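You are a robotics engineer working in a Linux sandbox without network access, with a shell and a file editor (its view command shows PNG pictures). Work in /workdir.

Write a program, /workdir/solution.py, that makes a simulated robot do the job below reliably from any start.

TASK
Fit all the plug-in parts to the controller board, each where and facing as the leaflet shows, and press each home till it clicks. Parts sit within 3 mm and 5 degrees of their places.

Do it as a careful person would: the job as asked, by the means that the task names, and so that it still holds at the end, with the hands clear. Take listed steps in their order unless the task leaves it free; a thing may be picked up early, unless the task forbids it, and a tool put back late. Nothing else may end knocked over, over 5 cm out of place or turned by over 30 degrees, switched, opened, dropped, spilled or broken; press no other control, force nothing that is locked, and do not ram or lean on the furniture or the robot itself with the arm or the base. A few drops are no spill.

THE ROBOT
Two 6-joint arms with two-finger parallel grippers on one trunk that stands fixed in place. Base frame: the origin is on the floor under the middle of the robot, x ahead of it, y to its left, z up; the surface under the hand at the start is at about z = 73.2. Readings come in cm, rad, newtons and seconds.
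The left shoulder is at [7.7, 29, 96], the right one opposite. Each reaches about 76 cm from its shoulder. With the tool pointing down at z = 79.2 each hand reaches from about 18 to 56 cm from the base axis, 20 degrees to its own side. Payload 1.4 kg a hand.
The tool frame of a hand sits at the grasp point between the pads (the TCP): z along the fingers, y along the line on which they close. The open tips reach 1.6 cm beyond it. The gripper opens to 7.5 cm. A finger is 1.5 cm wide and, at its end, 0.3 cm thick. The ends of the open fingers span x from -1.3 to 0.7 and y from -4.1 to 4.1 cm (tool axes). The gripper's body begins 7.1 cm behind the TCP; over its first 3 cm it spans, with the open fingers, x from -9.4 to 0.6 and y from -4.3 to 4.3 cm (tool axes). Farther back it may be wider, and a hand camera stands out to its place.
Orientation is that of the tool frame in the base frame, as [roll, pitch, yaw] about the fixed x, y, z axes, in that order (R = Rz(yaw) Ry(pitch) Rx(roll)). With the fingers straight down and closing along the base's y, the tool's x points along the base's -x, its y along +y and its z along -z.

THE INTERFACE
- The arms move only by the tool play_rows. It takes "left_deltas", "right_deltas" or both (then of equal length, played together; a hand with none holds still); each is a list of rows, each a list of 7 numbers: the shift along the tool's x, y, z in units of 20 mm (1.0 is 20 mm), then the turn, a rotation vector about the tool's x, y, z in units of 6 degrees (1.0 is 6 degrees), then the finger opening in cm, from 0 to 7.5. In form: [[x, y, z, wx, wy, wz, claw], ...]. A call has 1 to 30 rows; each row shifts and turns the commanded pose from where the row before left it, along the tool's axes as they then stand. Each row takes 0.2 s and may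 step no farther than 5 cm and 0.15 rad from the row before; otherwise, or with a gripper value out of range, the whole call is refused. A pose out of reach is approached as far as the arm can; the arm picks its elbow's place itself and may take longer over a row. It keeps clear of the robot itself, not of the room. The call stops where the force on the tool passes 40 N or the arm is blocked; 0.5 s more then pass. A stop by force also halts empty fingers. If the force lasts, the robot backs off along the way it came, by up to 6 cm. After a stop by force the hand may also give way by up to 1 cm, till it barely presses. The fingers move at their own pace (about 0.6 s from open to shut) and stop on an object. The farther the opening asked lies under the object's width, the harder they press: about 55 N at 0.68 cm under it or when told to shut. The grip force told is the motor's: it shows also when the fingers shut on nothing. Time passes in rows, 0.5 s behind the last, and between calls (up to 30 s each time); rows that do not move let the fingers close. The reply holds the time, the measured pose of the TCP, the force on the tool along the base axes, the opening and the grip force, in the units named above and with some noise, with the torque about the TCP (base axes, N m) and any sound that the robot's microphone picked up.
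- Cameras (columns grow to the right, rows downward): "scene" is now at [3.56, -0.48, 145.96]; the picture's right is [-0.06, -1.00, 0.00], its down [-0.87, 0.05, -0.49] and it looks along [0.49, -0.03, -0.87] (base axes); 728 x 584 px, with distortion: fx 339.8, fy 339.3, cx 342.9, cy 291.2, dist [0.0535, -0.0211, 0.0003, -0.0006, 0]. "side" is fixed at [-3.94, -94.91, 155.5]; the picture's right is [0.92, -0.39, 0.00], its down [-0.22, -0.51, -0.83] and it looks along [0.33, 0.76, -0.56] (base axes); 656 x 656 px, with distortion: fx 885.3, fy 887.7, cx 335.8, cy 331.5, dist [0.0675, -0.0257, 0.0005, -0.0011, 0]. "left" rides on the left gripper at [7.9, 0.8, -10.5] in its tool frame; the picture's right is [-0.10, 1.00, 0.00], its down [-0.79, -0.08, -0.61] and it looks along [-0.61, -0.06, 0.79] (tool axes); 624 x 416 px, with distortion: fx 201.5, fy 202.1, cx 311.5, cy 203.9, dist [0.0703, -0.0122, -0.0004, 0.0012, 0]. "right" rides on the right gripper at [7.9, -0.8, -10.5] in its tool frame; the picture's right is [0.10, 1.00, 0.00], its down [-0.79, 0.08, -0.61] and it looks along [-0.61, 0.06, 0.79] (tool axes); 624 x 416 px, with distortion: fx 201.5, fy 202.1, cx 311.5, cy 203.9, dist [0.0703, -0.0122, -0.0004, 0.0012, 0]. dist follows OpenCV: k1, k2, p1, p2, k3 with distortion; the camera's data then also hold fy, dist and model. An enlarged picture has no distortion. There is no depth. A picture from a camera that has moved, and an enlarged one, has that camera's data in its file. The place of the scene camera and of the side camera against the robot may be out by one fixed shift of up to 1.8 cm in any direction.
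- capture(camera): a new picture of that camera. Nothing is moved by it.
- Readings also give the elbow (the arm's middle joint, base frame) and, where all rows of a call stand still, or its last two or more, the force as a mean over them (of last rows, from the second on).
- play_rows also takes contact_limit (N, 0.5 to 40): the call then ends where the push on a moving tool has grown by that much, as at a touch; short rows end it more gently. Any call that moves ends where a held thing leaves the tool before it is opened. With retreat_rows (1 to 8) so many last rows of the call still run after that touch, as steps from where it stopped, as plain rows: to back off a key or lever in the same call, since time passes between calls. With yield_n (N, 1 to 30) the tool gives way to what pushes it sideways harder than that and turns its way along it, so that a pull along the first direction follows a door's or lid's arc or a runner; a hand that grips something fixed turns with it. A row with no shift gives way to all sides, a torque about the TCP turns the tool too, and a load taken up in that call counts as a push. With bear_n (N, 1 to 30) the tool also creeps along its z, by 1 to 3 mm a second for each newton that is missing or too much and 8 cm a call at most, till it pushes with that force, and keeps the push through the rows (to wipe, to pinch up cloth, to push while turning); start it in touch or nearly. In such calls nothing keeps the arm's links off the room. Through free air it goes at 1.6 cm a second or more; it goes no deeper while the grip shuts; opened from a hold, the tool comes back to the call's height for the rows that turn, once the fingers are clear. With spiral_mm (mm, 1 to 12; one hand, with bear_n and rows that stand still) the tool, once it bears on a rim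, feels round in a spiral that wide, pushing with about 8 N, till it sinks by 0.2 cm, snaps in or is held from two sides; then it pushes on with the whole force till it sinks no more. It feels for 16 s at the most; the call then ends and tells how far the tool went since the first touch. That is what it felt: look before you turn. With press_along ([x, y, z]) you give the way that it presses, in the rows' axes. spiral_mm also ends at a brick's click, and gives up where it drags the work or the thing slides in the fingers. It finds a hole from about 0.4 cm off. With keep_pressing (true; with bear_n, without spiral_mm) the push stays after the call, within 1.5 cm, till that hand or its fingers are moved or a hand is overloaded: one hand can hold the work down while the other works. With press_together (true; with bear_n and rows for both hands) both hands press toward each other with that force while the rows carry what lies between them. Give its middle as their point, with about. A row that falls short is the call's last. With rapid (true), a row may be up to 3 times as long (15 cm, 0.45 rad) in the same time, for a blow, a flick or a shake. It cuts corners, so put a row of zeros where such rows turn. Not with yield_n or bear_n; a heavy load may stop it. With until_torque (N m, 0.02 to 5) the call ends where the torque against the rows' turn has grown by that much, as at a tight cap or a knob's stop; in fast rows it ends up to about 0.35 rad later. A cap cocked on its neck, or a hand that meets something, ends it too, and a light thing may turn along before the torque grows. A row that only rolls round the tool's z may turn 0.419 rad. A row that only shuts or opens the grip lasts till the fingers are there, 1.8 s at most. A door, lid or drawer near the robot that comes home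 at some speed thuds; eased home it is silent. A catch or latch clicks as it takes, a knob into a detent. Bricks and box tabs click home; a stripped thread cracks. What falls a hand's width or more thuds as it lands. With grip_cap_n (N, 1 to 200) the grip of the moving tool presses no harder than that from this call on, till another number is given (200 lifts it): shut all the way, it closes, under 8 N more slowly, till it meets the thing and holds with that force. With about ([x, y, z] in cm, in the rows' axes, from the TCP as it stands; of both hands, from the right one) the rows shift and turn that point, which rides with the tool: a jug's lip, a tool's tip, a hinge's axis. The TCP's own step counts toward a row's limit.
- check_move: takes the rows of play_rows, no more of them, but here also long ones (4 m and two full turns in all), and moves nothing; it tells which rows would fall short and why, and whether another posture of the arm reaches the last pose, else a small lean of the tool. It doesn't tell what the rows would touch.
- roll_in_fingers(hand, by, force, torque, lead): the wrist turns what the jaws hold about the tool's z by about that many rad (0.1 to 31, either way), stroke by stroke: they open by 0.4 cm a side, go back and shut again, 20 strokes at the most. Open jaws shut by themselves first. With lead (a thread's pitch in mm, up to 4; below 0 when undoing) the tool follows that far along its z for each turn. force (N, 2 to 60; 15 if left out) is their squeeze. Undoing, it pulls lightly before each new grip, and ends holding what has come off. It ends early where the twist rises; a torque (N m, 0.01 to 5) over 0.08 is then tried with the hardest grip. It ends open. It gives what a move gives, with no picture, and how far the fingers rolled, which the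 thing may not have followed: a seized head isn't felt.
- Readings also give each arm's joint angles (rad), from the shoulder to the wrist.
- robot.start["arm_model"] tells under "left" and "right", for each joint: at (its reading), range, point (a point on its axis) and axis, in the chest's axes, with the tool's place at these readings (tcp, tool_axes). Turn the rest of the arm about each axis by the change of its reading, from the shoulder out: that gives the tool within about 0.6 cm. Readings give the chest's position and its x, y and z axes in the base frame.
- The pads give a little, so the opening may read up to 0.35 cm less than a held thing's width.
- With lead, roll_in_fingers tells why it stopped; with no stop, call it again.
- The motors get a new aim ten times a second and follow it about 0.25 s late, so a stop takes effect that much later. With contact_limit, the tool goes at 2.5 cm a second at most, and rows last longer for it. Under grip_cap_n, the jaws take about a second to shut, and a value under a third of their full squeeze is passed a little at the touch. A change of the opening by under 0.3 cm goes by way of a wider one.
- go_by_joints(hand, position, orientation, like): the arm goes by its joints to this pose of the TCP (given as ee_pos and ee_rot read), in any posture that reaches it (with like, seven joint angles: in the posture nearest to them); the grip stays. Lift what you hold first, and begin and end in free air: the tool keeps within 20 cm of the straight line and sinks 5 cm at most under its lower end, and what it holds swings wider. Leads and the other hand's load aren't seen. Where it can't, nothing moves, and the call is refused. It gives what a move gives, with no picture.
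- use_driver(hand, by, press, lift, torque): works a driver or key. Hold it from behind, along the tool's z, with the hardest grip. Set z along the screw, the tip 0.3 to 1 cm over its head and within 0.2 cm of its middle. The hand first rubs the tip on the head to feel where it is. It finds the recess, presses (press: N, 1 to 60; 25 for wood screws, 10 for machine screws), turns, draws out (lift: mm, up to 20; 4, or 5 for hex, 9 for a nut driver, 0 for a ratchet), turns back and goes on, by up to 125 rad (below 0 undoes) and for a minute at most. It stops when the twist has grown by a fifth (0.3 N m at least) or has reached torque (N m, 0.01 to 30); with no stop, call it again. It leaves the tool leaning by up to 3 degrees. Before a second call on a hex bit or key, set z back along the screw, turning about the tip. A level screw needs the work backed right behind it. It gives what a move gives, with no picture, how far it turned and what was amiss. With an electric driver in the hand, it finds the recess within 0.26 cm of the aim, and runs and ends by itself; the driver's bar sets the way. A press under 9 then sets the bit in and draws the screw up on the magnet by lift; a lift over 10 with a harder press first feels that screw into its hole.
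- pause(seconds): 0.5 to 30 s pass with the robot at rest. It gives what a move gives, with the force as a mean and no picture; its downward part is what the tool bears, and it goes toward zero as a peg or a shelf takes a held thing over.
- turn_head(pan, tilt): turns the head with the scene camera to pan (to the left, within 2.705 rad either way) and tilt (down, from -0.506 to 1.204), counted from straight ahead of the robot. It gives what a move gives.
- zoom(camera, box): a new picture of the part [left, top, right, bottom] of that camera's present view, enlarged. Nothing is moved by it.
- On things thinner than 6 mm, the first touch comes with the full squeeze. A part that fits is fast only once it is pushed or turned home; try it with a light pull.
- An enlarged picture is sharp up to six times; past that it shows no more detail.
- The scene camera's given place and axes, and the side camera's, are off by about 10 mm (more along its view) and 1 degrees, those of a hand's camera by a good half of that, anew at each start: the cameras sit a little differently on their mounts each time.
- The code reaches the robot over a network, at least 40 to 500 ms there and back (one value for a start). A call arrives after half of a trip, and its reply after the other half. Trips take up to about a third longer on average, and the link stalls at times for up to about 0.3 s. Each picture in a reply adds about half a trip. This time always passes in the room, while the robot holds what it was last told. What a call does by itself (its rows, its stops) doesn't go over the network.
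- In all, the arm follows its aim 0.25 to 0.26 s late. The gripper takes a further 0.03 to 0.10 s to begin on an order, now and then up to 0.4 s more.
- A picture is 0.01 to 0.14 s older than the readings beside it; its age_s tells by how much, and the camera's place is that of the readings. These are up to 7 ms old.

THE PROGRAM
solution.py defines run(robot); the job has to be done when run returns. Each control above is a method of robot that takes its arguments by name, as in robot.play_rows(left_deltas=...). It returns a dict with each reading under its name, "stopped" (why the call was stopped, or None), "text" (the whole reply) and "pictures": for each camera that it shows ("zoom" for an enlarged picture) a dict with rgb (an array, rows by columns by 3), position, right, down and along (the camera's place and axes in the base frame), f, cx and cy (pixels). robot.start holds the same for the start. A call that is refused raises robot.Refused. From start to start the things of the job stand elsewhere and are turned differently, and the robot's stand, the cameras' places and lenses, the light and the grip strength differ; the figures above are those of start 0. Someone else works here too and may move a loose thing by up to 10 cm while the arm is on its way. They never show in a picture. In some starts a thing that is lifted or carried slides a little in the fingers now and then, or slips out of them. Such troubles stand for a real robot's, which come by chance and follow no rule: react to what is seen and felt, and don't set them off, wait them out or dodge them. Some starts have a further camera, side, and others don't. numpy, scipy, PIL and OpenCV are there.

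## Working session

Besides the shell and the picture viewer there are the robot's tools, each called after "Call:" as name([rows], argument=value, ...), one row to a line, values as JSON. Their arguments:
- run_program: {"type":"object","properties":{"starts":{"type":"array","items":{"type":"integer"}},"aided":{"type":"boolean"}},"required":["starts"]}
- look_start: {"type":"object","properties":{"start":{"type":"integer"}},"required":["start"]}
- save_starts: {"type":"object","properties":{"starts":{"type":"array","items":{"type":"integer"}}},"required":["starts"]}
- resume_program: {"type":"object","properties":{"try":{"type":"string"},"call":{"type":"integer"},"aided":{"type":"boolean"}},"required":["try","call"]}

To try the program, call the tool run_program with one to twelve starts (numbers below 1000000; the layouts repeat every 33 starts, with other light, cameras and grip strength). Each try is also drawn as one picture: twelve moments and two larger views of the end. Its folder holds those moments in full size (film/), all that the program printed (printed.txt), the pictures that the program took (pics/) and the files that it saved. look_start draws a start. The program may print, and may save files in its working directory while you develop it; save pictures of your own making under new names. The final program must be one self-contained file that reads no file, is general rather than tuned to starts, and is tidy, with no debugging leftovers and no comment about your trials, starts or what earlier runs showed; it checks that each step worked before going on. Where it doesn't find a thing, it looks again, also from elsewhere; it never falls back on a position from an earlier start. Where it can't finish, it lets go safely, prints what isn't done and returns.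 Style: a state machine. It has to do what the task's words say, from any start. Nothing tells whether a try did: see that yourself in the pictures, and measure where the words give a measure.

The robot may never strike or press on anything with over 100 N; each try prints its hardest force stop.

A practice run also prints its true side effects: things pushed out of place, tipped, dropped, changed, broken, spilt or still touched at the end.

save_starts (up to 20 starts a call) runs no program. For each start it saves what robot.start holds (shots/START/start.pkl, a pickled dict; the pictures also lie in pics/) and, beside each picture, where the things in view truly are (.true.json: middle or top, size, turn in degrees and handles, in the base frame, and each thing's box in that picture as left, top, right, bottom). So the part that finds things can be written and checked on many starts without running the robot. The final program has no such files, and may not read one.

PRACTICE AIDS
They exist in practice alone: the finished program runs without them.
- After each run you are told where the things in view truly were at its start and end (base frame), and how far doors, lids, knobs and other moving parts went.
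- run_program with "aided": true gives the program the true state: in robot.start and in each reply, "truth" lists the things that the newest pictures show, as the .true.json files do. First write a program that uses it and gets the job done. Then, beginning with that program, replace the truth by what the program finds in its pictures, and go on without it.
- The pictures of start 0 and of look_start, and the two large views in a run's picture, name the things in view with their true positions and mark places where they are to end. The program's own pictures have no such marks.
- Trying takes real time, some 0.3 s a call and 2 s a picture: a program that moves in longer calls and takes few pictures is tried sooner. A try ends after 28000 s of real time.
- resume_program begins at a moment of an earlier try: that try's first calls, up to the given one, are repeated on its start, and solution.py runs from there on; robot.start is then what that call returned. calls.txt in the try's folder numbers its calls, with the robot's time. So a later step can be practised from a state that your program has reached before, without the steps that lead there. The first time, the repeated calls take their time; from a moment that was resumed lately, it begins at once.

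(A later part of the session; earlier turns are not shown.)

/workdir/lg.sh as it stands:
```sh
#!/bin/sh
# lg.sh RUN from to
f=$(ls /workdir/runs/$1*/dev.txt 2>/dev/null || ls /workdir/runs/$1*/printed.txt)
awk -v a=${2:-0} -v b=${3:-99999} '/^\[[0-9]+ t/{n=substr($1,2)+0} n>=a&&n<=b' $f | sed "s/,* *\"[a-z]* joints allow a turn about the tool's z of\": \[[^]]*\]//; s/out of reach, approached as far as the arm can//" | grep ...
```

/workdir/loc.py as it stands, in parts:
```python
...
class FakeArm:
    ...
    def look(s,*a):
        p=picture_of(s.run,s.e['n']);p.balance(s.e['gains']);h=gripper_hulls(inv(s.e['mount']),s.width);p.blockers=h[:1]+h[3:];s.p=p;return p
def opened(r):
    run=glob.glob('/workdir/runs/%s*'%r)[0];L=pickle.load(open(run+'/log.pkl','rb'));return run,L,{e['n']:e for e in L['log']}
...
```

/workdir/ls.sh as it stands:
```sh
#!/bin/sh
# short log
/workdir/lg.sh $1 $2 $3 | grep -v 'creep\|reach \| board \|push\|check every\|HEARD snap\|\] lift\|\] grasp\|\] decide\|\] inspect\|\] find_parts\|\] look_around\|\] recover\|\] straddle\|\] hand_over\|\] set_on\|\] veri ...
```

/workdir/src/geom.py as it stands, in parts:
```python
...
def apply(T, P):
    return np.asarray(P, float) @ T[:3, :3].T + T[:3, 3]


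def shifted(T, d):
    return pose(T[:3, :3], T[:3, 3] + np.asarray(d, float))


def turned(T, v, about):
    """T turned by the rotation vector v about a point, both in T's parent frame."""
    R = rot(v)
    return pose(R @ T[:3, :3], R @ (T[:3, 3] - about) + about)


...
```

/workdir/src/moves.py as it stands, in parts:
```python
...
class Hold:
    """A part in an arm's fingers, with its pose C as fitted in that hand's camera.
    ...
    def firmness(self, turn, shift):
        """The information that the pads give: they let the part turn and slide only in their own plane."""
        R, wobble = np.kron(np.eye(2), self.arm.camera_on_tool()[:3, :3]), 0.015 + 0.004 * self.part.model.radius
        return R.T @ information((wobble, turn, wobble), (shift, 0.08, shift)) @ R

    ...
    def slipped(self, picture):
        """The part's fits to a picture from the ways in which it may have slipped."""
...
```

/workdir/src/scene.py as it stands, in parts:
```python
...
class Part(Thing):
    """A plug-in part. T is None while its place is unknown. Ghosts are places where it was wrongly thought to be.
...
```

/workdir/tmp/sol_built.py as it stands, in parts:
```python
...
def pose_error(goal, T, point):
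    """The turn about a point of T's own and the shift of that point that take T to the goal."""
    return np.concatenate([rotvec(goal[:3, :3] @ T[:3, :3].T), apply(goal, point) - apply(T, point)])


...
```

View /workdir/tmp/m.jpg

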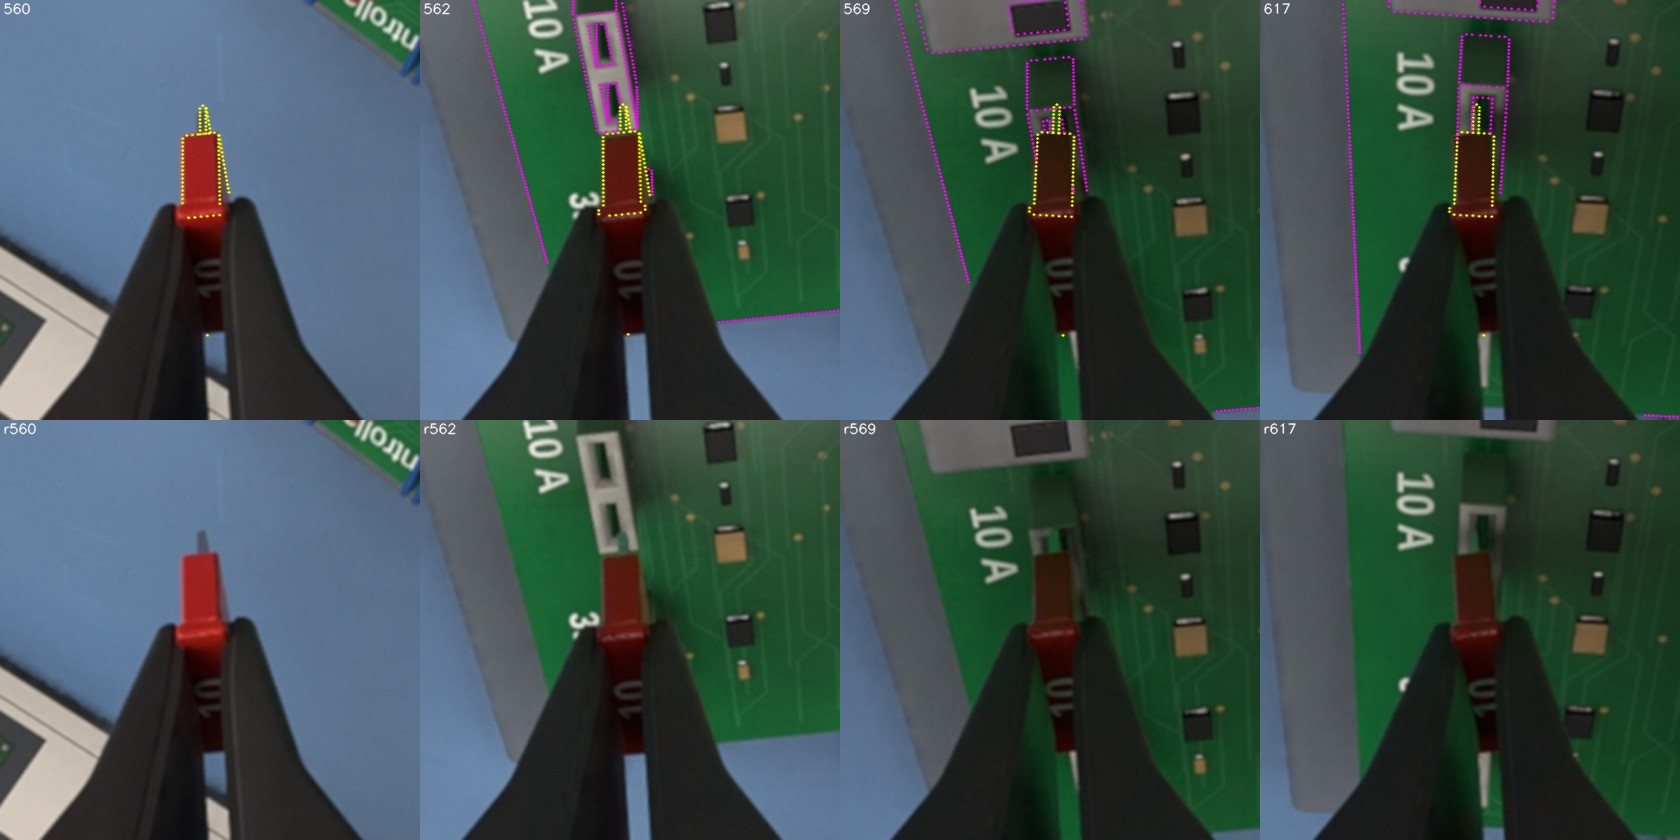

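```bash
cd /workdir; cat > tmp/st2.py <<'E'
import glob,re,sys,numpy as np
for f in sorted(sum((glob.glob('/workdir/runs/%s*/dev.txt'%r) for r in sys.argv[1:]),[])):
    L=open(f).read().split('\n');st='';last=None
    for i,l in enumerate(L):
        m=re.match(r'\[(\d+) t\d+ r\d+\] (\w+) ?(.*)',l)
        if m: st,kind=m[2],m[3]
        m=re.match(r'\s+#(\d+) hold (\S+) w(\S+) \[(.*)\] \[(.*)\]',l)
        if m:
            r=np.array(m[4].split(),float);d=np.array(m[5].split(),float)
            if st=='inspect':
                if np.abs(r[[0,2]]).max()>3 or abs(r[1])>8 or float(m[2])<.55: print('  first',f.split('/')[3][-2:],m[1],kind,m[2],'w',m[3],r,d)
            elif np.abs(r).max()>2 or np.abs(d).max()>.12: print(f.split('/')[3][-2:],m[1],st,kind,last,'->',m[2],m[3],r,d)
            last=m[2],m[3]
E
python tmp/st2.py 035
```

```text
33 954 meet grey plug ('0.85', '1.00') -> 0.76 1.00 [ 0.4 -2.7 -0. ] [-0.13 -0.    0.21]
  first 33 1006 red fuse 0.92 w 1.73 [ 0.3  1.9 -5.5] [-0.03 -0.    0.12]
33 1145 set_on green fuse ('0.75', '0.40') -> 0.70 0.40 [-0.1  0.1 -0. ] [-0.28 -0.02  0.38]
34 100 set_on blue driver ('0.82', '1.34') -> 0.78 0.99 [-0.  -3.9  0.1] [0.19 0.14 0.09]
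34 647 set_on red fuse ('0.79', '0.38') -> 0.64 0.38 [  0.3 -22.9  -0.1] [-0.09 -0.05 -0.1 ]
34 650 meet red fuse ('0.64', '0.38') -> 0.75 0.38 [-0.  23.5 -0. ] [0.09 0.05 0.11]
35 65 set_on blue driver ('0.62', '1.36') -> 0.79 1.36 [-0.   2.2  0.3] [ 0.14 -0.12 -0.27]
  first 35 622 red fuse 0.78 w 1.78 [  0.  -34.5  -0.4] [-0.09 -0.    0.25]
35 728 meet red fuse ('0.81', '1.79') -> 0.66 1.79 [ 0.1  3.1 -0.2] [-0.01  0.02  0.09]
  first 35 782 red fuse 0.15 w 2.35 [-1.3 -2.9 -1.2] [-0.51  0.15 -0.39]
  first 38 361 green plug 0.82 w 1.39 [4.2 0.2 0.1] [-0.02  0.01  0.03]
38 569 set_on red fuse ('0.74', '0.42') -> 0.64 0.42 [ 0.6 -0.  10.4] [ 0.01 -0.14 -0.07]
41 270 align processor ('0.83', '1.99') -> 0.20 0.00 [ 0.4 41.2  0.3] [ 0.71 -0.1   0.62]
  first 42 140 blue driver 0.49 w 1.96 [-0.1 -0.3  0.1] [ 0.05 -0.01 -0.04]
  first 42 157 blue driver 0.65 w 1.26 [ -0.2 -16.7   0.3] [0.23 0.02 0.25]
  first 42 445 processor 0.54 w 1.58 [-0.1  0.4  0.5] [ 0.07  0.03 -0.05]
42 447 align processor ('0.54', '1.58') -> 0.44 1.58 [ 0.1 -2.4 -0.3] [-0.21  0.02  0.25]
  first 42 583 relay 0.63 w 1.47 [-0.7 -0.5 -4.4] [-0.    0.08 -0.09]
  first 42 1218 grey plug 0.60 w 1.03 [-0.2 25.2 -0.2] [-0.38  0.01  0.06]
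  first 42 1293 red fuse 0.62 w 1.82 [ 0.1  3.8 -5.2] [-0.14  0.04  0.01]
  first 42 1391 green fuse 0.83 w 1.74 [ 0.2 -0.7  4.1] [-0.12 -0.01  0.09]
44 160 meet blue driver ('0.85', '1.88') -> 0.85 1.88 [ 0.1  1.4 -0.3] [-0.1  -0.02  0.16]
  first 44 556 green plug 0.71 w 1.45 [11.4  0.3 -1. ] [-0.24 -0.05  0.15]
  first 44 569 green plug 0.65 w 1.40 [-0.4 -1.   4.4] [ 0.04 -0.06 -0.04]
  first 44 623 orange plug 0.45 w 1.42 [-0.7 -1.2  0.3] [ 0.03  0.01 -0.04]
  first 44 1040 green fuse 0.47 w 1.76 [-0.1 -1.1  0.1] [-0.08 -0.02 -0.03]
  first 47 41 bridge 0.65 w 4.30 [  0.3 -10.2   0. ] [-0.06 -0.01  0.24]
47 43 meet bridge ('0.65', '4.30') -> 0.64 4.30 [  0.1 -11.4   0.1] [-0.07  0.02  0.14]
47 828 set_on green fuse ('0.84', '0.40') -> 0.75 0.40 [-0.3  0.2  0.1] [-0.19 -0.02  0.35]
```

```bash
cd /workdir; cat src/vision.py; cat loc.py
```

```text
from geom import *

# ---------------------------------------------------------------- box models and their fit to pictures

# Material: colour (RGB) of an upper face in ordinary light, darkest and brightest share of it that is to be expected.
MATERIALS = {
    "blue": ((32, 66, 142), 0.3, 1.6), "purple": ((82, 44, 130), 0.3, 1.6),
    "red": ((190, 50, 46), 0.28, 1.4), "yellow": ((214, 175, 45), 0.3, 1.35),
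    "orange": ((222, 123, 50), 0.3, 1.35), "green": ((60, 148, 80), 0.26, 1.5),
    "grey": ((146, 149, 159), 0.3, 1.4), "white": ((205, 205, 206), 0.3, 1.4),
    "black": ((44, 44, 48), 0.2, 1.9), "gold": ((105, 90, 48), 0.25, 2.0),
    "silver": ((160, 160, 164), 0.3, 1.7), "pcb": ((42, 110, 65), 0.35, 1.6),
    "steel": ((84, 92, 103), 0.35, 1.6), "pink": ((189, 137, 151), 0.35, 1.3),
}
MATERIAL_INDEX = {name: i for i, name in enumerate(MATERIALS)}
COLOURS = np.array([m[0] for m in MATERIALS.values()], np.float32)
SHADES = np.array([m[1:] for m in MATERIALS.values()], np.float32)
GREY = np.full(3, 1 / 3, np.float32)
CORNERS = np.array([(i, j, k) for i in (0, 1) for j in (0, 1) for k in (0, 1)], float)


def tint_misfit(rgb, colour, shade, sheen=0.38):
    """How far colours are from what a colour can look like in shade or with some sheen; 1 is doubtful."""
    level, own_level = rgb @ GREY, colour @ GREY + 1e-3
    tint, own_tint = rgb - level[..., None], colour - own_level[..., None]
    plain = level / own_level
    by_tint = dot(tint, own_tint) / (dot(own_tint, own_tint) + 1e-3)
    rest = tint - np.clip(by_tint, (1 - sheen) * plain, 1.2 * plain)[..., None] * own_tint
    off_level = np.log((plain + 0.02) / np.clip(plain + 0.02, shade[..., 0], shade[..., 1])) / 0.25
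    return np.sqrt(dot(rest, rest) / (0.13 * level + 5.0) ** 2 + off_level ** 2)


def colour_misfit(rgb, material):
    return tint_misfit(rgb, COLOURS[material], SHADES[material])


class Picture:
    """An undistorted picture with its camera's told pose T."""

    def __init__(self, rgb, f, cx, cy, T):
        self.rgb, self.f, self.c, self.T = rgb, f, np.array([cx, cy], float), T
        self.size = np.array(rgb.shape[1::-1])
        self.blockers = []
        self.balance(1.0)

    def balance(self, gains):
        self.image = cv2.GaussianBlur(self.rgb * np.float32(gains), (0, 0), 0.7)
        self.backdrop = None

    @classmethod
    def of(cls, p):
        axes = Rotation.from_matrix(np.column_stack([p["right"], p["down"], p["along"]])).as_matrix()
        return cls(np.ascontiguousarray(p["rgb"]), p["f"], p["cx"], p["cy"], pose(axes, p["position"]))

    def project(self, P):
        return self.c + self.f * P[..., :2] / np.maximum(P[..., 2:], 0.5)

    def rays(self, uv):
        return np.concatenate([(uv - self.c) / self.f, np.ones(uv.shape[:-1] + (1,))], -1)

    def inside(self, uv, margin=0.0):
        return np.all((uv >= margin) & (uv <= self.size - 1 - margin), axis=-1)

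    def sample(self, uv):
        flat = uv.reshape(len(uv), -1, 2).astype(np.float32)
        got = cv2.remap(self.image, flat, None, cv2.INTER_LINEAR, borderMode=cv2.BORDER_REPLICATE)
        return got.reshape(uv.shape[:-1] + (3,))

    def hidden(self, P):
        """Which points (camera frame) lie behind one of the blockers."""
        out = np.zeros(len(P), bool)
        for blocker, C in self.blockers:
            out |= blocker.depths(C, P / P[:, 2:]) < P[:, 2] - 0.06
        return out


class Model:
    """A rigid thing of boxes: (x0, x1, y0, y1, z0, z1, material[, weight of its edges])."""

    def __init__(self, boxes):
        self.boxes = boxes
        spans = np.array([b[:6] for b in boxes], float).reshape(-1, 3, 2)
        self.lo, self.hi = spans.min(2), spans.max(2)
        self.material = np.array([MATERIAL_INDEX[b[6]] for b in boxes])
        self.weight = np.array([b[7] if len(b) > 7 else 1.0 for b in boxes])
        self.low, self.high = self.lo.min(0), self.hi.max(0)
        self.centre = (self.low + self.high) / 2
        self.radius = np.linalg.norm(self.high - self.low) / 2
        self.corners = (self.lo[:, None] + CORNERS * (self.hi - self.lo)[:, None]).reshape(-1, 3)
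        self.outline = self.low + CORNERS * (self.high - self.low)
        self.sampled = {}

    def cast(self, C, rays):
        """Depth, box and face (0..5) that each camera ray meets first; C is the model's pose in the camera."""
        if len(rays) > 8000:
            return tuple(map(np.concatenate, zip(self.cast(C, rays[:8000]), self.cast(C, rays[8000:]))))
        origin = inv(C)[:3, 3].astype(np.float32)
        d = (rays @ C[:3, :3]).astype(np.float32)
        step = 1 / np.where(np.abs(d) < 1e-7, np.float32(1e-7), d)
        lo, hi = self.lo.astype(np.float32) - origin, self.hi.astype(np.float32) - origin
        near, far, entries = None, None, []
        for k in range(3):
            a, b = step[:, k, None] * lo[:, k], step[:, k, None] * hi[:, k]
            entries.append(np.minimum(a, b))
            near = entries[k] if k == 0 else np.maximum(near, entries[k])
            far = np.maximum(a, b) if k == 0 else np.minimum(far, np.maximum(a, b))
        near = np.where((near < far) & (near > 0), near, np.inf)
        box = near.argmin(1)
        rows = np.arange(len(d))
        depth = near[rows, box]
        axis = np.argmax([e[rows, box] for e in entries], axis=0)
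        return depth, np.where(np.isfinite(depth), box, -1), 2 * axis + (d[rows, axis] < 0)

    def depths(self, C, rays):
        return self.cast(C, rays)[0]

    def edge_points(self, spacing):
        """Points along all box edges: box, place in the box (0..1 each way) and the edge's axis."""
        key = round(2 * math.log2(spacing))
        if key not in self.sampled:
            box, place, axis = [], [], []
            for i in np.flatnonzero(self.weight > 0):
                for a in range(3):
                    n = int((self.hi[i, a] - self.lo[i, a]) / 2 ** (key / 2) + 0.3)
                    if n:
                        p = np.repeat(CORNERS[CORNERS[:, a] == 0], n, axis=0)
                        p[:, a] = np.tile((np.arange(n) + 0.75) / (n + 0.5), 4)
                        box.append(np.full(4 * n, i))
                        place.append(p)
                        axis.append(np.full(4 * n, a))
            self.sampled[key] = tuple(np.concatenate(x) for x in (box, place, axis))
        return self.sampled[key]

    def points(self, box, place):
        return self.lo[box] + place * (self.hi[box] - self.lo[box])


class Edges:
    """The points of a model's edges that a picture should show, with the materials on their two sides."""

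    def __init__(self, model, picture, C, pixels=5.0):
        distance = max(apply(C, model.centre)[2], 5.0)
        box, place, axis = model.edge_points(pixels * distance / picture.f)
        P = model.points(box, place)
        eye = inv(C)[:3, 3]
        facing = np.where(place == 0, eye < P, np.where(place == 1, eye > P, False)).any(1)
        Q = apply(C, P)
        keep = facing & (Q[:, 2] > 3) & picture.inside(picture.project(Q), 4)
        keep[keep] = ~picture.hidden(Q[keep])
        box, place, axis, P, Q = box[keep], place[keep], axis[keep], P[keep], Q[keep]
        uv = picture.project(Q)
        normal = edge_normals(picture, C, Q, axis)
        (da, ba, fa), (db, bb, fb) = (model.cast(C, picture.rays(uv + s * normal * 0.0015 * picture.f / distance))
                                      for s in (-1, 1))
        ma, mb = np.where(ba >= 0, model.material[ba], -1), np.where(bb >= 0, model.material[bb], -1)
        seen = np.abs(np.minimum(da, db) - Q[:, 2]) < 0.025
        seen &= (ma != mb) | (fa != fb)
        seen &= np.abs((C[:3, :3].T[axis] * Q).sum(1)) < 0.97 * np.linalg.norm(Q, axis=1)
        self.box, self.place, self.axis, self.P = box[seen], place[seen], axis[seen], P[seen]
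        self.sides = np.column_stack([ma, mb])[seen]
        self.faces = np.column_stack([fa, fb])[seen]
        self.weight = model.weight[self.box] * np.where(ma == mb, 0.5, 1.0)[seen]

    def search(self, picture, C, reach):
        """Where each point's edge lies in the picture: pixels, normals and how clear the find is (0..1)."""
        Q = apply(C, self.P)
        uv, normal = picture.project(Q), edge_normals(picture, C, Q, self.axis)
        n = int(math.ceil(reach)) + 1
        steps = np.arange(-n - 2, n + 3, dtype=np.float32)
        line = uv[:, None] + steps[:, None] * normal[:, None]
        along = 1.2 * normal[:, None, ::-1] * (1, -1)
        rgb = (picture.sample(line) + picture.sample(line + along) + picture.sample(line - along)) / 3
        slope = np.linalg.norm(rgb[:, 3:-1] - rgb[:, 1:-3], axis=2)
        score = slope / (slope + 0.1 * rgb[:, 2:-2].mean(2) + 8.0)
        for side, colours in enumerate((rgb[:, :-4], rgb[:, 4:])):
            material = self.sides[:, side, None]
            fits = 1 / (1 + (colour_misfit(colours, np.maximum(material, 0)) / 1.5) ** 2)
            score *= np.where(material >= 0, 0.1 + 0.9 * fits, 0.8)
        expected = COLOURS[self.sides[:, 1]] - COLOURS[self.sides[:, 0]]
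        known = (self.sides >= 0).all(1) & (self.sides[:, 0] != self.sides[:, 1])
        against = np.einsum("ksc,kc->ks", rgb[:, 3:-1] - rgb[:, 1:-3], expected) < 0
        score = np.where(known[:, None] & against, 0.4 * score, score)[:, 1:-1]
        peak = (slope[:, 1:-1] >= slope[:, :-2]) & (slope[:, 1:-1] > slope[:, 2:])
        offsets = steps[3:-3]
        best = np.argmax(score * peak * np.exp(-0.7 * (offsets / reach) ** 2), axis=1)
        rows = np.arange(len(uv))
        a, b, c = (slope[rows, best + k] for k in range(3))
        shift = offsets[best] + np.clip(0.5 * (a - c) / np.minimum(a - 2 * b + c, -1e-6), -0.5, 0.5)
        return uv + shift[:, None] * normal, normal, (score * peak)[rows, best]


def edge_normals(picture, C, Q, axis):
    t = picture.project(Q + 0.01 * C[:3, :3].T[axis]) - picture.project(Q)
    t /= np.linalg.norm(t, axis=1, keepdims=True) + 1e-12
    return t[:, ::-1] * (1, -1)


def edge_system(picture, Q, found, normal, pivot):
    """Pixel misses along the normals, and their change with a turn about the pivot and a shift (camera axes)."""
    miss = ((found - picture.project(Q)) * normal).sum(1)
    g = np.column_stack([normal, -(normal * Q[:, :2]).sum(1) / Q[:, 2]]) * (picture.f / Q[:, 2:])
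    return miss, np.hstack([np.cross(Q - pivot, g), g])


class Fit:
    """A fitted pose T, its information matrix (turn about the model's centre, shift) and the share of edges met."""

    def __init__(self, T, information, support, count):
        self.T, self.information, self.support, self.count = T, information, support, count


def fit(model, views, T, reaches=(8, 5, 3, 2, 2), prior=None, pixels=5.0):
    """Fit the pose T of a model to views: (picture, its camera's pose). prior is (pose, information matrix)."""
    views = [(picture, inv(camera)) for picture, camera in views]
    H, support, count, edges, placed = np.zeros((6, 6)), 0.0, 0, None, None
    for reach in reaches:
        if placed is None or angle_between(placed, T) > 0.04 or np.linalg.norm(placed[:3, 3] - T[:3, 3]) > 0.25:
            edges, placed = [Edges(model, picture, V @ T, pixels) for picture, V in views], T
        used = [(picture, V, e, e.search(picture, V @ T, reach)) for (picture, V), e in zip(views, edges) if len(e.P)]
        count = sum(len(e.P) for e in edges)
        if count < 8:
            return Fit(T, np.zeros((6, 6)), 0.0, count)
        for scale in (reach * 0.6, reach * 0.35, reach * 0.25):
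            centre = apply(T, model.centre)
            H, b, met, total = np.zeros((6, 6)), np.zeros(6), 0.0, 0.0
            for picture, V, e, (found, normal, clear) in used:
                miss, J = edge_system(picture, apply(V @ T, e.P), found, normal, apply(V, centre))
                J = np.hstack([J[:, :3] @ V[:3, :3], J[:, 3:] @ V[:3, :3]])
                w = e.weight * clear / (1 + (miss / max(scale, 0.6)) ** 2) ** 2
                H += J.T @ (J * w[:, None]) * 0.5
                b += J.T @ (miss * w) * 0.5
                met += np.sum(e.weight * np.minimum(clear / 0.3, 1) / (1 + (miss / 1.2) ** 4))
                total += e.weight.sum()
            support = met / total
            A = H + np.diag([3.0, 3.0, 3.0, 1.0, 1.0, 1.0])
            if prior is not None:
                A = A + prior[1]
                b = b + prior[1] @ pose_error(prior[0], T, model.centre)
            step = np.linalg.solve(A, b)
            T = shifted(turned(T, step[:3], centre), step[3:])
    return Fit(T, H, support, count)


def pose_error(goal, T, point):
    """The turn about a point of T's own and the shift of that point that take T to the goal."""
    return np.concatenate([rotvec(goal[:3, :3] @ T[:3, :3].T), apply(goal, point) - apply(T, point)])


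def information(turn, shift):
    return np.diag(1 / np.concatenate([np.broadcast_to(turn, 3), np.broadcast_to(shift, 3)]) ** 2)


def best_shift(model, picture, C, radius, pixels=5.0):
    """C turned about the camera so that the model's edges meet the picture's best, within radius pixels."""
    e = Edges(model, picture, C, pixels)
    if len(e.P) < 8:
        return C
    Q = apply(C, e.P)
    uv, normal = picture.project(Q), edge_normals(picture, C, Q, e.axis)
    shrink = 2 if radius > 12 else 1
    lo = np.maximum(uv.min(0) - radius - 6, 0).astype(int)
    hi = np.minimum(uv.max(0) + radius + 7, picture.size).astype(int)
    image = cv2.GaussianBlur(picture.image[lo[1]:hi[1], lo[0]:hi[0]], (0, 0), 0.5 * shrink)[::shrink, ::shrink]
    gx, gy = (cv2.Sobel(image, cv2.CV_32F, 1 - k, k) / 4 for k in (0, 1))
    floor = 0.12 * image.mean(2) + 10
    r = int(radius / shrink)
    pad = r + 3
    maps = []
    for k in range(8):
        g = np.linalg.norm(gx * math.cos(k * math.pi / 8) + gy * math.sin(k * math.pi / 8), axis=2)
        full = np.sqrt((gx ** 2 + gy ** 2).sum(2)) + 1e-3
        maps.append(np.pad(cv2.blur(g / (g + floor) * (g / full) ** 3, (2, 2)), pad))
    likely = {m: np.pad(0.15 + 0.85 / (1 + (colour_misfit(image, m) / 1.5) ** 2), pad)
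              for m in np.unique(e.sides[e.sides >= 0])}
    total = np.zeros((2 * r + 1, 2 * r + 1), np.float32)
    direction = np.round(np.arctan2(normal[:, 1], normal[:, 0]) / (math.pi / 8)).astype(int) % 8

    def window(a, p):
        x, y = np.round((p - lo) / shrink).astype(int) + 3
        return a[y:y + 2 * r + 1, x:x + 2 * r + 1]

    for i in np.linspace(0, len(uv) - 1, min(len(uv), 700)).astype(int):
        s = e.weight[i] * window(maps[direction[i]], uv[i])
        for side, sign in enumerate((-1, 1)):
            if e.sides[i, side] >= 0:
                s = s * window(likely[e.sides[i, side]], uv[i] + 2.5 * sign * normal[i])
        total += s
    y, x = np.unravel_index(np.argmax(total), total.shape)
    middle = uv.mean(0)
    a, b = (unit(picture.rays(p)) for p in (middle, middle + shrink * np.array([x - r, y - r])))
    return turned(C, np.cross(a, b), np.zeros(3))


def find_near(model, picture, C, radius, turns=(0.0,), prior=None, pixels=5.0):
    """The best fit around a roughly known pose C in the camera, tried at several turns about the line of sight."""
    best = None
    for angle in turns:
        centre = apply(C, model.centre)
        start = best_shift(model, picture, turned(C, angle * unit(centre), centre), radius, pixels)
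        first = min(12.0, max(3.0, 0.06 * model.radius * picture.f / centre[2]))
        got = fit(model, [(picture, np.eye(4))], start, (first, 0.7 * first, 0.5 * first, 2.5, 2, 2),
                  None if prior is None else (start, prior), pixels)
        if best is None or got.support > best.support:
            best = got
    return best
"""loc.py run n...: replays locate on logged pictures"""
import sys;sys.path.insert(0,'/workdir/src')
from devlib import *
import finder,moves
from job import *
np.set_printoptions(precision=2)
def picture_of(run,n):
    F=sorted((f for f in glob.glob(run+'/pics/*.png') if not os.path.basename(f).startswith('000')),key=lambda f:int(os.path.basename(f).split('_')[0]))
    ns=[int(c[0]) for c in (l.split()[:4] for l in open(run+'/calls.txt')) if len(c)>1 and any(w.startswith(('zoom','capture')) for w in c[1:])]
    return load(F[ns.index(n)])
class FakeArm:
    def __init__(s,run,e): s.e=e;s.run=run;s.width=e['width']
    def camera(s): return s.e['camera']
    def camera_on_tool(s): return s.e['mount']
    @property
    def tool(s): return s.e['camera']@inv(s.e['mount'])
    def look(s,*a):
        p=picture_of(s.run,s.e['n']);p.balance(s.e['gains']);h=gripper_hulls(inv(s.e['mount']),s.width);p.blockers=h[:1]+h[3:];s.p=p;return p
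def opened(r):
    run=glob.glob('/workdir/runs/%s*'%r)[0];L=pickle.load(open(run+'/log.pkl','rb'));return run,L,{e['n']:e for e in L['log']}
def others_of(e):
    out=[]
    for k,T in e['others']: q=Part(KINDS[k]);q.T=T;out.append(q)
    return out
if __name__=='__main__':
    run,L,log=opened(sys.argv[1]);ims=[]
    pol=Search.polish
    def polish(s,T,firm):
        r=pol(s,T,firm);e=pose_error(r.T,part.T,part.model.centre)
        if not firm: print('   a %.2f e %.2f s %.2f'%(r.areas,r.edges,r.score),np.degrees(e[:3]).round(),e[3:])
        return r
    Search.polish=polish
    for n in map(int,sys.argv[2:]):
        e=log[n];part=Part(KINDS[e['kind']]);part.T=e['T'];arm=FakeArm(run,e)
        T=locate(arm,part,L['bench'],others_of(e));print(n,e['kind'],'%.2f'%part.score,None if T is None else pose_error(T,part.T,part.model.centre))
        ims.append(overlay([(part.model,inv(e['camera'])@(part.T if T is None else T))],arm.p,size=330,pad=40))
    montage(ims,4,labels=sys.argv[2:])
```

```bash
cd /workdir; cat > tmp/s1.py <<'E'
import sys;sys.path.insert(0,'/workdir')
from loc import *
cv2.setNumThreads(1)
rng=np.random.default_rng(0)
for r in sys.argv[1:]:
    run,L,log=opened(r);prev=None
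    for n,e in log.items():
        if 'C2' not in e: continue
        if e['state']=='inspect': prev=None
        arm=FakeArm(run,e);p=arm.look();part=Part(KINDS[e['kind']]);h=Hold.__new__(Hold);h.arm,h.part,h.grasp=arm,part,e['grasp'];m=part.model
        def test(C):
            h.C=h.anchor=C
            b=fit(m,[(p,np.eye(4))],C,(7,4,3,2,2),(C,h.firmness(.03,.15)))
            alts=[g for g in h.slipped(p) if g.count>.5*b.count]
            return b,max(alts[:11],key=lambda g:g.support),max(alts,key=lambda g:g.support)
        if prev is None: prev=fit(m,[(p,np.eye(4))],e['C2'],(2,),(e['C2'],h.firmness(.03,.15))).support;continue
        b=fit(m,[(p,np.eye(4))],e['C'],(7,4,3,2,2),(e['C'],h.firmness(.03,.15)))
        M=e['mount'];c=e['grasp'].contact[0]
        if b.support<.85*prev:
            b,a,a2=test(e['C']);d=pose_error(M@a.T,M@e['C'],c)
            print(r[-2:],n,e['kind'],'prev %.2f stay %.2f inplane %.2f any %.2f'%(prev,b.support,a.support,a2.support),np.degrees(d[:3]).round(),d[3:].round(2))
        if 'fuse' in e['kind'] and e['state']=='set_on' and rng.random()<.5:
            for turn,sh in ((0,(0,0,.25)),(0,(.25,0,0)),(.2,(0,0,0))):
                C=inv(M)@shifted(turned(M@e['C2'],(0,turn,0),apply(M@e['C2'],c)),sh);b,a,a2=test(C)
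                d=pose_error(M@b.T,M@e['C2'],c);d2=pose_error(M@a.T,M@e['C2'],c)
                print('      sim',n,turn,sh,'prev %.2f stay %.2f inplane %.2f'%(prev,b.support,a.support),'left',np.degrees(d[1]).round(),d[3:].round(2),'|',np.degrees(d2[1]).round(),d2[3:].round(2))
E
(python tmp/s1.py 035_start33 035_start34 035_start35 035_start38 > tmp/o1.txt 2>&1 &  python tmp/s1.py 035_start41 035_start42 035_start44 035_start47 > tmp/o2.txt 2>&1; wait); cat tmp/o1.txt tmp/o2.txt | sed 's/  */ /g' | cut -c1-130 | head -90
```

```text
33 954 grey plug prev 0.87 stay 0.72 inplane 0.76 any 0.76 [ 0. -3. -0.] [-0.13 -0. 0.21]
 sim 1047 0 (0, 0, 0.25) prev 0.68 stay 0.59 inplane 0.81 left 0.0 [-0.02 -0. 0.24] | -1.0 [-0.29 -0.02 0.46]
 sim 1047 0 (0.25, 0, 0) prev 0.68 stay 0.53 inplane 0.79 left 0.0 [ 0.18 0.01 -0.03] | -1.0 [-0.17 -0.01 0.23]
 sim 1047 0.2 (0, 0, 0) prev 0.68 stay 0.58 inplane 0.76 left 11.0 [-0.03 0.01 -0.01] | -2.0 [-0.04 -0. -0.02]
 sim 1058 0 (0, 0, 0.25) prev 0.68 stay 0.50 inplane 0.66 left -0.0 [ 0.01 -0. 0.25] | -1.0 [-0.26 -0.02 0.51]
 sim 1058 0 (0.25, 0, 0) prev 0.68 stay 0.47 inplane 0.66 left 0.0 [ 0.21 0. -0.02] | -4.0 [ 0.06 -0. -0.12]
 sim 1058 0.2 (0, 0, 0) prev 0.68 stay 0.50 inplane 0.65 left 11.0 [0.02 0.01 0.01] | -2.0 [ 0.01 -0. -0.01]
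 sim 1065 0 (0, 0, 0.25) prev 0.68 stay 0.60 inplane 0.82 left -0.0 [-0.03 -0.01 0.23] | -1.0 [-0.29 -0.02 0.46]
 sim 1065 0 (0.25, 0, 0) prev 0.68 stay 0.50 inplane 0.81 left 0.0 [ 0.19 0. -0.03] | -1.0 [-0.19 -0.01 0.27]
 sim 1065 0.2 (0, 0, 0) prev 0.68 stay 0.58 inplane 0.74 left 11.0 [-0.03 0.01 -0.01] | -3.0 [-0.04 0. -0.03]
33 1145 green fuse prev 0.74 stay 0.57 inplane 0.71 any 0.71 [ -0. -11. -0.] [-0.01 -0. -0.03]
34 100 blue driver prev 0.82 stay 0.40 inplane 0.78 any 0.78 [-0. -9. 0.] [0.21 0.14 0.08]
34 276 relay prev 0.70 stay 0.56 inplane 0.56 any 0.56 [ 0. -1. 0.] [ 0. -0. 0.01]
34 647 red fuse prev 0.80 stay 0.50 inplane 0.64 any 0.65 [ 0. -23. -0.] [-0.09 -0.05 -0.1 ]
34 650 red fuse prev 0.80 stay 0.53 inplane 0.75 any 0.75 [-0. 24. -0.] [0.09 0.05 0.11]
34 772 red fuse prev 0.85 stay 0.71 inplane 0.74 any 0.74 [ 0. 1. -0.] [-0.17 -0.04 0.35]
34 780 red fuse prev 0.85 stay 0.67 inplane 0.72 any 0.72 [-0. 5. 0.] [-0.03 0. -0.01]
35 65 blue driver prev 0.61 stay 0.50 inplane 0.80 any 0.80 [-0. 4. 0.] [ 0.04 -0.13 -0.14]
35 728 red fuse prev 0.81 stay 0.66 inplane 0.69 any 0.69 [ 0. 4. -0.] [0.02 0.02 0.02]
35 740 red fuse prev 0.81 stay 0.67 inplane 0.71 any 0.71 [ 0. 3. -0.] [ 0.13 -0.01 -0.23]
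35 749 red fuse prev 0.81 stay 0.68 inplane 0.71 any 0.71 [ 0. 3. -0.] [ 0.12 -0.01 -0.23]
35 766 red fuse prev 0.81 stay 0.68 inplane 0.72 any 0.72 [ 0. -4. -0.] [-0.03 -0.02 -0.02]
38 253 processor prev 0.75 stay 0.61 inplane 0.62 any 0.62 [ 0. -1. -0.] [-0.06 -0.01 0.09]
38 263 processor prev 0.75 stay 0.61 inplane 0.61 any 0.61 [-0. 0. 0.] [ 0.02 0. -0.03]
38 270 processor prev 0.75 stay 0.62 inplane 0.63 any 0.63 [ 0. -0. 0.] [ 0. -0. -0.]
38 282 processor prev 0.75 stay 0.57 inplane 0.58 any 0.58 [0. 0. 0.] [ 0.01 0.01 -0.01]
38 569 red fuse prev 0.75 stay 0.55 inplane 0.58 any 0.64 [ 0. 1. -0.] [-0.04 0. -0.01]
38 587 red fuse prev 0.75 stay 0.58 inplane 0.63 any 0.63 [ 0. 1. -0.] [-0.02 -0.01 -0. ]
 sim 587 0 (0, 0, 0.25) prev 0.75 stay 0.54 inplane 0.60 left 0.0 [-0.08 -0.02 0.2 ] | -0.0 [-0.11 -0.02 0.17]
 sim 587 0 (0.25, 0, 0) prev 0.75 stay 0.41 inplane 0.59 left 0.0 [ 0.21 0.04 -0.01] | 4.0 [ 0.03 0.02 -0.14]
 sim 587 0.2 (0, 0, 0) prev 0.75 stay 0.46 inplane 0.56 left 12.0 [-0.04 0.01 -0.02] | -0.0 [-0. -0. 0.]
 sim 606 0 (0, 0, 0.25) prev 0.75 stay 0.65 inplane 0.66 left 0.0 [-0.09 -0.02 0.19] | 0.0 [-0.1 -0.02 0.17]
 sim 606 0 (0.25, 0, 0) prev 0.75 stay 0.45 inplane 0.65 left 0.0 [ 0.21 0.03 -0.01] | -0.0 [-0.11 -0.02 0.21]
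 sim 606 0.2 (0, 0, 0) prev 0.75 stay 0.46 inplane 0.57 left 12.0 [-0.02 0.01 -0.01] | -1.0 [ 0. -0. -0.01]
38 617 red fuse prev 0.75 stay 0.57 inplane 0.63 any 0.63 [ 0. 1. -0.] [-0.02 -0.01 0.02]
41 270 processor prev 0.83 stay 0.16 inplane 0.20 any 0.22 [ 0. 41. 0.] [ 0.71 -0.1 0.62]
41 296 processor prev 0.87 stay 0.71 inplane 0.71 any 0.71 [-0. 0. -0.] [-0.01 -0. 0.01]
41 785 green fuse prev 0.91 stay 0.76 inplane 0.77 any 0.77 [-0. 2. -0.] [-0.03 0.01 0.03]
42 53 blue driver prev 0.90 stay 0.68 inplane 0.68 any 0.68 [-0. -1. -0.] [ 0.03 0.01 -0.04]
42 77 blue driver prev 0.90 stay 0.70 inplane 0.70 any 0.70 [ 0. -1. -0.] [ 0.02 0. -0.02]
42 91 blue driver prev 0.90 stay 0.70 inplane 0.72 any 0.72 [-0. -1. -0.] [ 0.01 0.01 -0.01]
42 123 blue driver prev 0.90 stay 0.74 inplane 0.74 any 0.74 [-0. -1. -0.] [ 0.01 -0. -0.01]
42 142 blue driver prev 0.50 stay 0.36 inplane 0.36 any 0.36 [-0. 0. 0.] [ 0.06 -0. -0.09]
42 276 blue driver prev 0.85 stay 0.68 inplane 0.72 any 0.72 [-0. -0. -0.] [ 0.06 -0.01 -0.09]
42 290 blue driver prev 0.85 stay 0.68 inplane 0.72 any 0.72 [ 0. -0. 0.] [ 0.04 -0.01 -0.05]
42 304 blue driver prev 0.85 stay 0.66 inplane 0.68 any 0.68 [ 0. 1. -0.] [ 0.02 -0.01 -0.05]
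42 447 processor prev 0.53 stay 0.40 inplane 0.44 any 0.44 [ 0. -2. -0.] [-0.21 0.02 0.25]
42 455 processor prev 0.53 stay 0.43 inplane 0.44 any 0.44 [-0. 3. -0.] [0. 0.01 0.01]
42 463 processor prev 0.53 stay 0.44 inplane 0.44 any 0.44 [-0. 3. -0.] [-0. 0. 0.01]
42 474 processor prev 0.53 stay 0.43 inplane 0.45 any 0.45 [-0. 3. -0.] [-0. 0. 0.01]
42 494 processor prev 0.53 stay 0.45 inplane 0.46 any 0.46 [ 0. -1. -0.] [-0.07 0.01 0.1 ]
42 518 processor prev 0.53 stay 0.43 inplane 0.45 any 0.45 [-0. 3. -0.] [ 0. 0. -0.]
42 532 processor prev 0.53 stay 0.45 inplane 0.47 any 0.47 [-0. 3. -0.] [ 0.01 -0. -0.03]
42 540 processor prev 0.53 stay 0.43 inplane 0.43 any 0.43 [-0. 0. 0.] [ 0.01 -0. -0.01]
 sim 1347 0 (0, 0, 0.25) prev 0.62 stay 0.54 inplane 0.78 left 0.0 [-0.01 0.02 0.24] | -2.0 [-0.09 0.02 0.15]
 sim 1347 0 (0.25, 0, 0) prev 0.62 stay 0.43 inplane 0.73 left 0.0 [ 0.19 -0. -0.03] | -3.0 [ 0.06 -0.01 -0.11]
 sim 1347 0.2 (0, 0, 0) prev 0.62 stay 0.59 inplane 0.69 left 11.0 [ 0.02 -0.01 0.03] | 2.0 [-0. -0. 0.03]
 sim 1415 0 (0, 0, 0.25) prev 0.71 stay 0.70 inplane 0.85 left 0.0 [-0.01 0.01 0.24] | 5.0 [-0.07 0.01 0.16]
 sim 1415 0 (0.25, 0, 0) prev 0.71 stay 0.62 inplane 0.83 left 0.0 [ 0.18 -0.02 -0.02] | 1.0 [-0.1 0.02 0.17]
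 sim 1415 0.2 (0, 0, 0) prev 0.71 stay 0.73 inplane 0.85 left 11.0 [ 0.02 -0.01 0.02] | 4.0 [-0. -0.01 0.04]
44 117 blue driver prev 0.88 stay 0.45 inplane 0.44 any 0.44 [ 0. 3. -0.] [ 0.04 0.02 -0.01]
44 131 blue driver prev 0.88 stay 0.46 inplane 0.47 any 0.47 [ 0. -1. -0.] [-0.05 -0.01 0.07]
44 143 blue driver prev 0.88 stay 0.46 inplane 0.46 any 0.46 [-0. -1. 0.] [-0.08 -0.01 0.1 ]
44 295 processor prev 0.77 stay 0.59 inplane 0.62 any 0.62 [ 0. 1. -0.] [ 0.11 0.05 -0.18]
44 300 processor prev 0.77 stay 0.60 inplane 0.62 any 0.62 [0. 1. 0.] [ 0.05 0.02 -0.1 ]
44 311 processor prev 0.77 stay 0.61 inplane 0.61 any 0.61 [ 0. 1. -0.] [ 0.12 0.05 -0.21]
44 319 processor prev 0.77 stay 0.60 inplane 0.64 any 0.64 [0. 2. 0.] [ 0.14 0.06 -0.24]
 sim 1067 0 (0, 0, 0.25) prev 0.67 stay 0.67 inplane 0.81 left 0.0 [-0.02 -0.01 0.23] | -5.0 [-0.07 -0.02 0.16]
 sim 1067 0 (0.25, 0, 0) prev 0.67 stay 0.64 inplane 0.80 left -0.0 [ 0.21 0.02 -0.01] | -6.0 [ 0.08 0.01 -0.11]
 sim 1067 0.2 (0, 0, 0) prev 0.67 stay 0.71 inplane 0.77 left 11.0 [-0. 0.01 0.01] | -11.0 [ 0.05 -0. 0.01]
47 43 bridge prev 0.66 stay 0.37 inplane 0.64 any 0.65 [ 0. -11. 0.] [-0.07 0.02 0.14]
47 130 blue driver prev 0.74 stay 0.60 inplane 0.60 any 0.60 [-0. 0. 0.] [-0.03 -0.01 0.04]
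47 442 processor prev 0.73 stay 0.61 inplane 0.61 any 0.61 [-0. -1. -0.] [-0.06 -0.01 0.1 ]
47 828 green fuse prev 0.86 stay 0.71 inplane 0.75 any 0.77 [-0. 0. 0.] [-0.19 -0.02 0.35]
```

```bash
cd /workdir; ./ls.sh 035_start44 690 760 | cut -c1-150; ./ls.sh 035_start44 980 1110 | cut -c1-150
```

```text
 #694 hold 0.91 w1.73 [-0.5 0.5 -0. ] [-0.13 -0.01 0.15]
 next 11.1 r x+60+ tip[0.01, -0.09, 0.78] put [31. -3. 73.]
[694 t1166] put_down red fuse
[699 t1178] approach red fuse
 plan 6.8 r x+90+ tip[0.0, 0.16, 0.72] pass > y+15- tip[0.03, 0.0, 1.57] gap 0.36 3.8 [32. -0. 85.]
 #701 locate 1.68 [-1.1 -0.1 1. ] [-0.12 0.11 -0.26]
 plan 6.8 r x+90+ tip[0.0, 0.16, 0.72] pass > y+15- tip[0.03, 0.0, 1.57] gap 0.36 3.8 [32. -0. 85.]
[703 t1190] nestle red fuse
 #709 near 0.89 dz 0.13
 tip [0. 0.12 0.48] slid [ 0.03 -0.19 0.32]
 #720 near 0.82 dz 0.11
 tip [0. 0.11 0.57] slid [ 0.01 -0.08 0.14]
 #728 near 0.73 dz 0.10
 tip [-0.01 0.11 0.58] slid [ 0.01 -0.04 0.07]
 #730 play_rows STOP None HEARD thud
TROUBLE the fingers missed the red fuse
[742 t1231] search red fuse
[1015 t1980] approach green fuse
 plan 6.0 r y+165+ tip[-1.22, 0.0, 1.71] pass > y+15- tip[0.97, 0.0, 1.07] gap 0.70 3.0 [39. -1. 92.]
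 #1017 locate 0.89 [ 3.2 85.7 3.3] [ 0.08 0. -0.09]
 plan 5.5 r y+90+ tip[0.45, 0.0, 0.95] pass > y-15+ tip[-0.97, 0.0, 1.07] gap 0.63 3.3 [31. -1. 85.]
TROUBLE the fingers missed the green fuse
[1033 t2026] approach green fuse
 plan 7.2 r x+165- tip[0.0, 0.45, 1.26] pass > y-15+ tip[-0.03, 0.0, 1.57] gap 0.36 3.6 [37. -1. 86.]
 #1035 locate 0.91 [0.4 0.8 1.8] [-0.4 -0.02 -0.1 ]
 plan 7.3 r x+165- tip[0.0, 0.45, 1.26] pass > y-15+ tip[-0.03, 0.0, 1.57] gap 0.36 3.6 [37. -1. 86.]
 #1040 hold 0.47 w1.76 [-0.1 -1.1 0.1] [-0.08 -0.02 -0.03]
 next 8.1 r x+165- tip[-0.03, 0.57, 1.4] pass > y-15+ tip[-0.03, 0.0, 1.35] gap 0.28 3.2 [37. -1. 86.]
[1040 t2073] meet green fuse
 #1042 hold 0.47 w1.76 [-0. -0.6 -0. ] [-0.02 -0. 0.03]
[1044 t2085] take green fuse
 #1045 passed 0.68 [0.4 1.4 0.5] [ 0.51 -0.11 -0.02]
 #1050 passed 0.73 [ 0.1 -0.1 0.2] [0.03 0.01 0.02]
 #1058 hold 0.67 w0.41 [ 0.2 0.2 -0. ] [-0.16 -0.02 0.36]
 next 1.4 l y-15+ tip[-0.31, 0.01, 1.62] fit
[1058 t2106] align green fuse
 #1061 hold 0.67 w0.37 [0.8 0. 0.1] [-0.01 0.02 0.01]
 off [0.2 0.08 1.79] [-0.7 0.4 -0.9] F [ 6. -6. -0.] e -0.06 
 #1067 hold 0.67 w0.37 [-0.5 0. -0. ] [ 0. 0.02 -0.01]
 TOUCH 0.77 [0.07 0.03 0.01] [0.3 0.3 0.1] F [-4. 5. 4.] e 0.02 
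[1067 t2123] press green fuse
 #1074 home 0.85 [-0. 0. 0.4] [-0.02 0.05 0.01]
Fitted the green fuse (30 A).
[1074 t2132] approach bridge
 plan 6.3 l y-165+ tip[-1.19, 0.0, 3.23] pass > y-15+ tip[0.88, 0.0, 3.34] gap 0.76 3.7 [30. 2. 86.]
 #1076 locate 1.77 [-0.2 0. 0.1] [-0.11 0.31 -0.3 ]
 plan 6.3 l y-165+ tip[-1.19, 0.0, 3.23] pass > y-15+ tip[0.88, 0.0, 3.34] gap 0.76 3.7 [30. 2. 86.]
 #1083 hold 0.97 w4.31 [0.2 0.5 0.4] [0.19 0.02 0.16]
 next 5.3 l y-165+ tip[-1.43, -0.02, 3.29] pass > y-15+ tip[0.88, 0.0, 3.34] gap 0.97 3.7 [30. 2. 86.]
[1083 t2152] meet bridge
 #1085 hold 0.97 w4.31 [-0.4 0.2 -0.2] [0.01 0.01 0.01]
[1087 t2164] take bridge
 #1088 passed 0.75 [1. 0.1 0.5] [-0.14 -0.21 0.38]
 #1090 passed 0.82 [-0.1 0.3 0.2] [-0. -0.06 0.07]
 #1097 hold 0.85 w3.88 [-0.5 0. -0.2] [-0.12 -0.01 0.11]
 next 1.8 r y-15+ tip[0.75, 0.02, 3.58] fit
[1097 t2182] align bridge
TROUBLE the hand doesn't get over the socket
```

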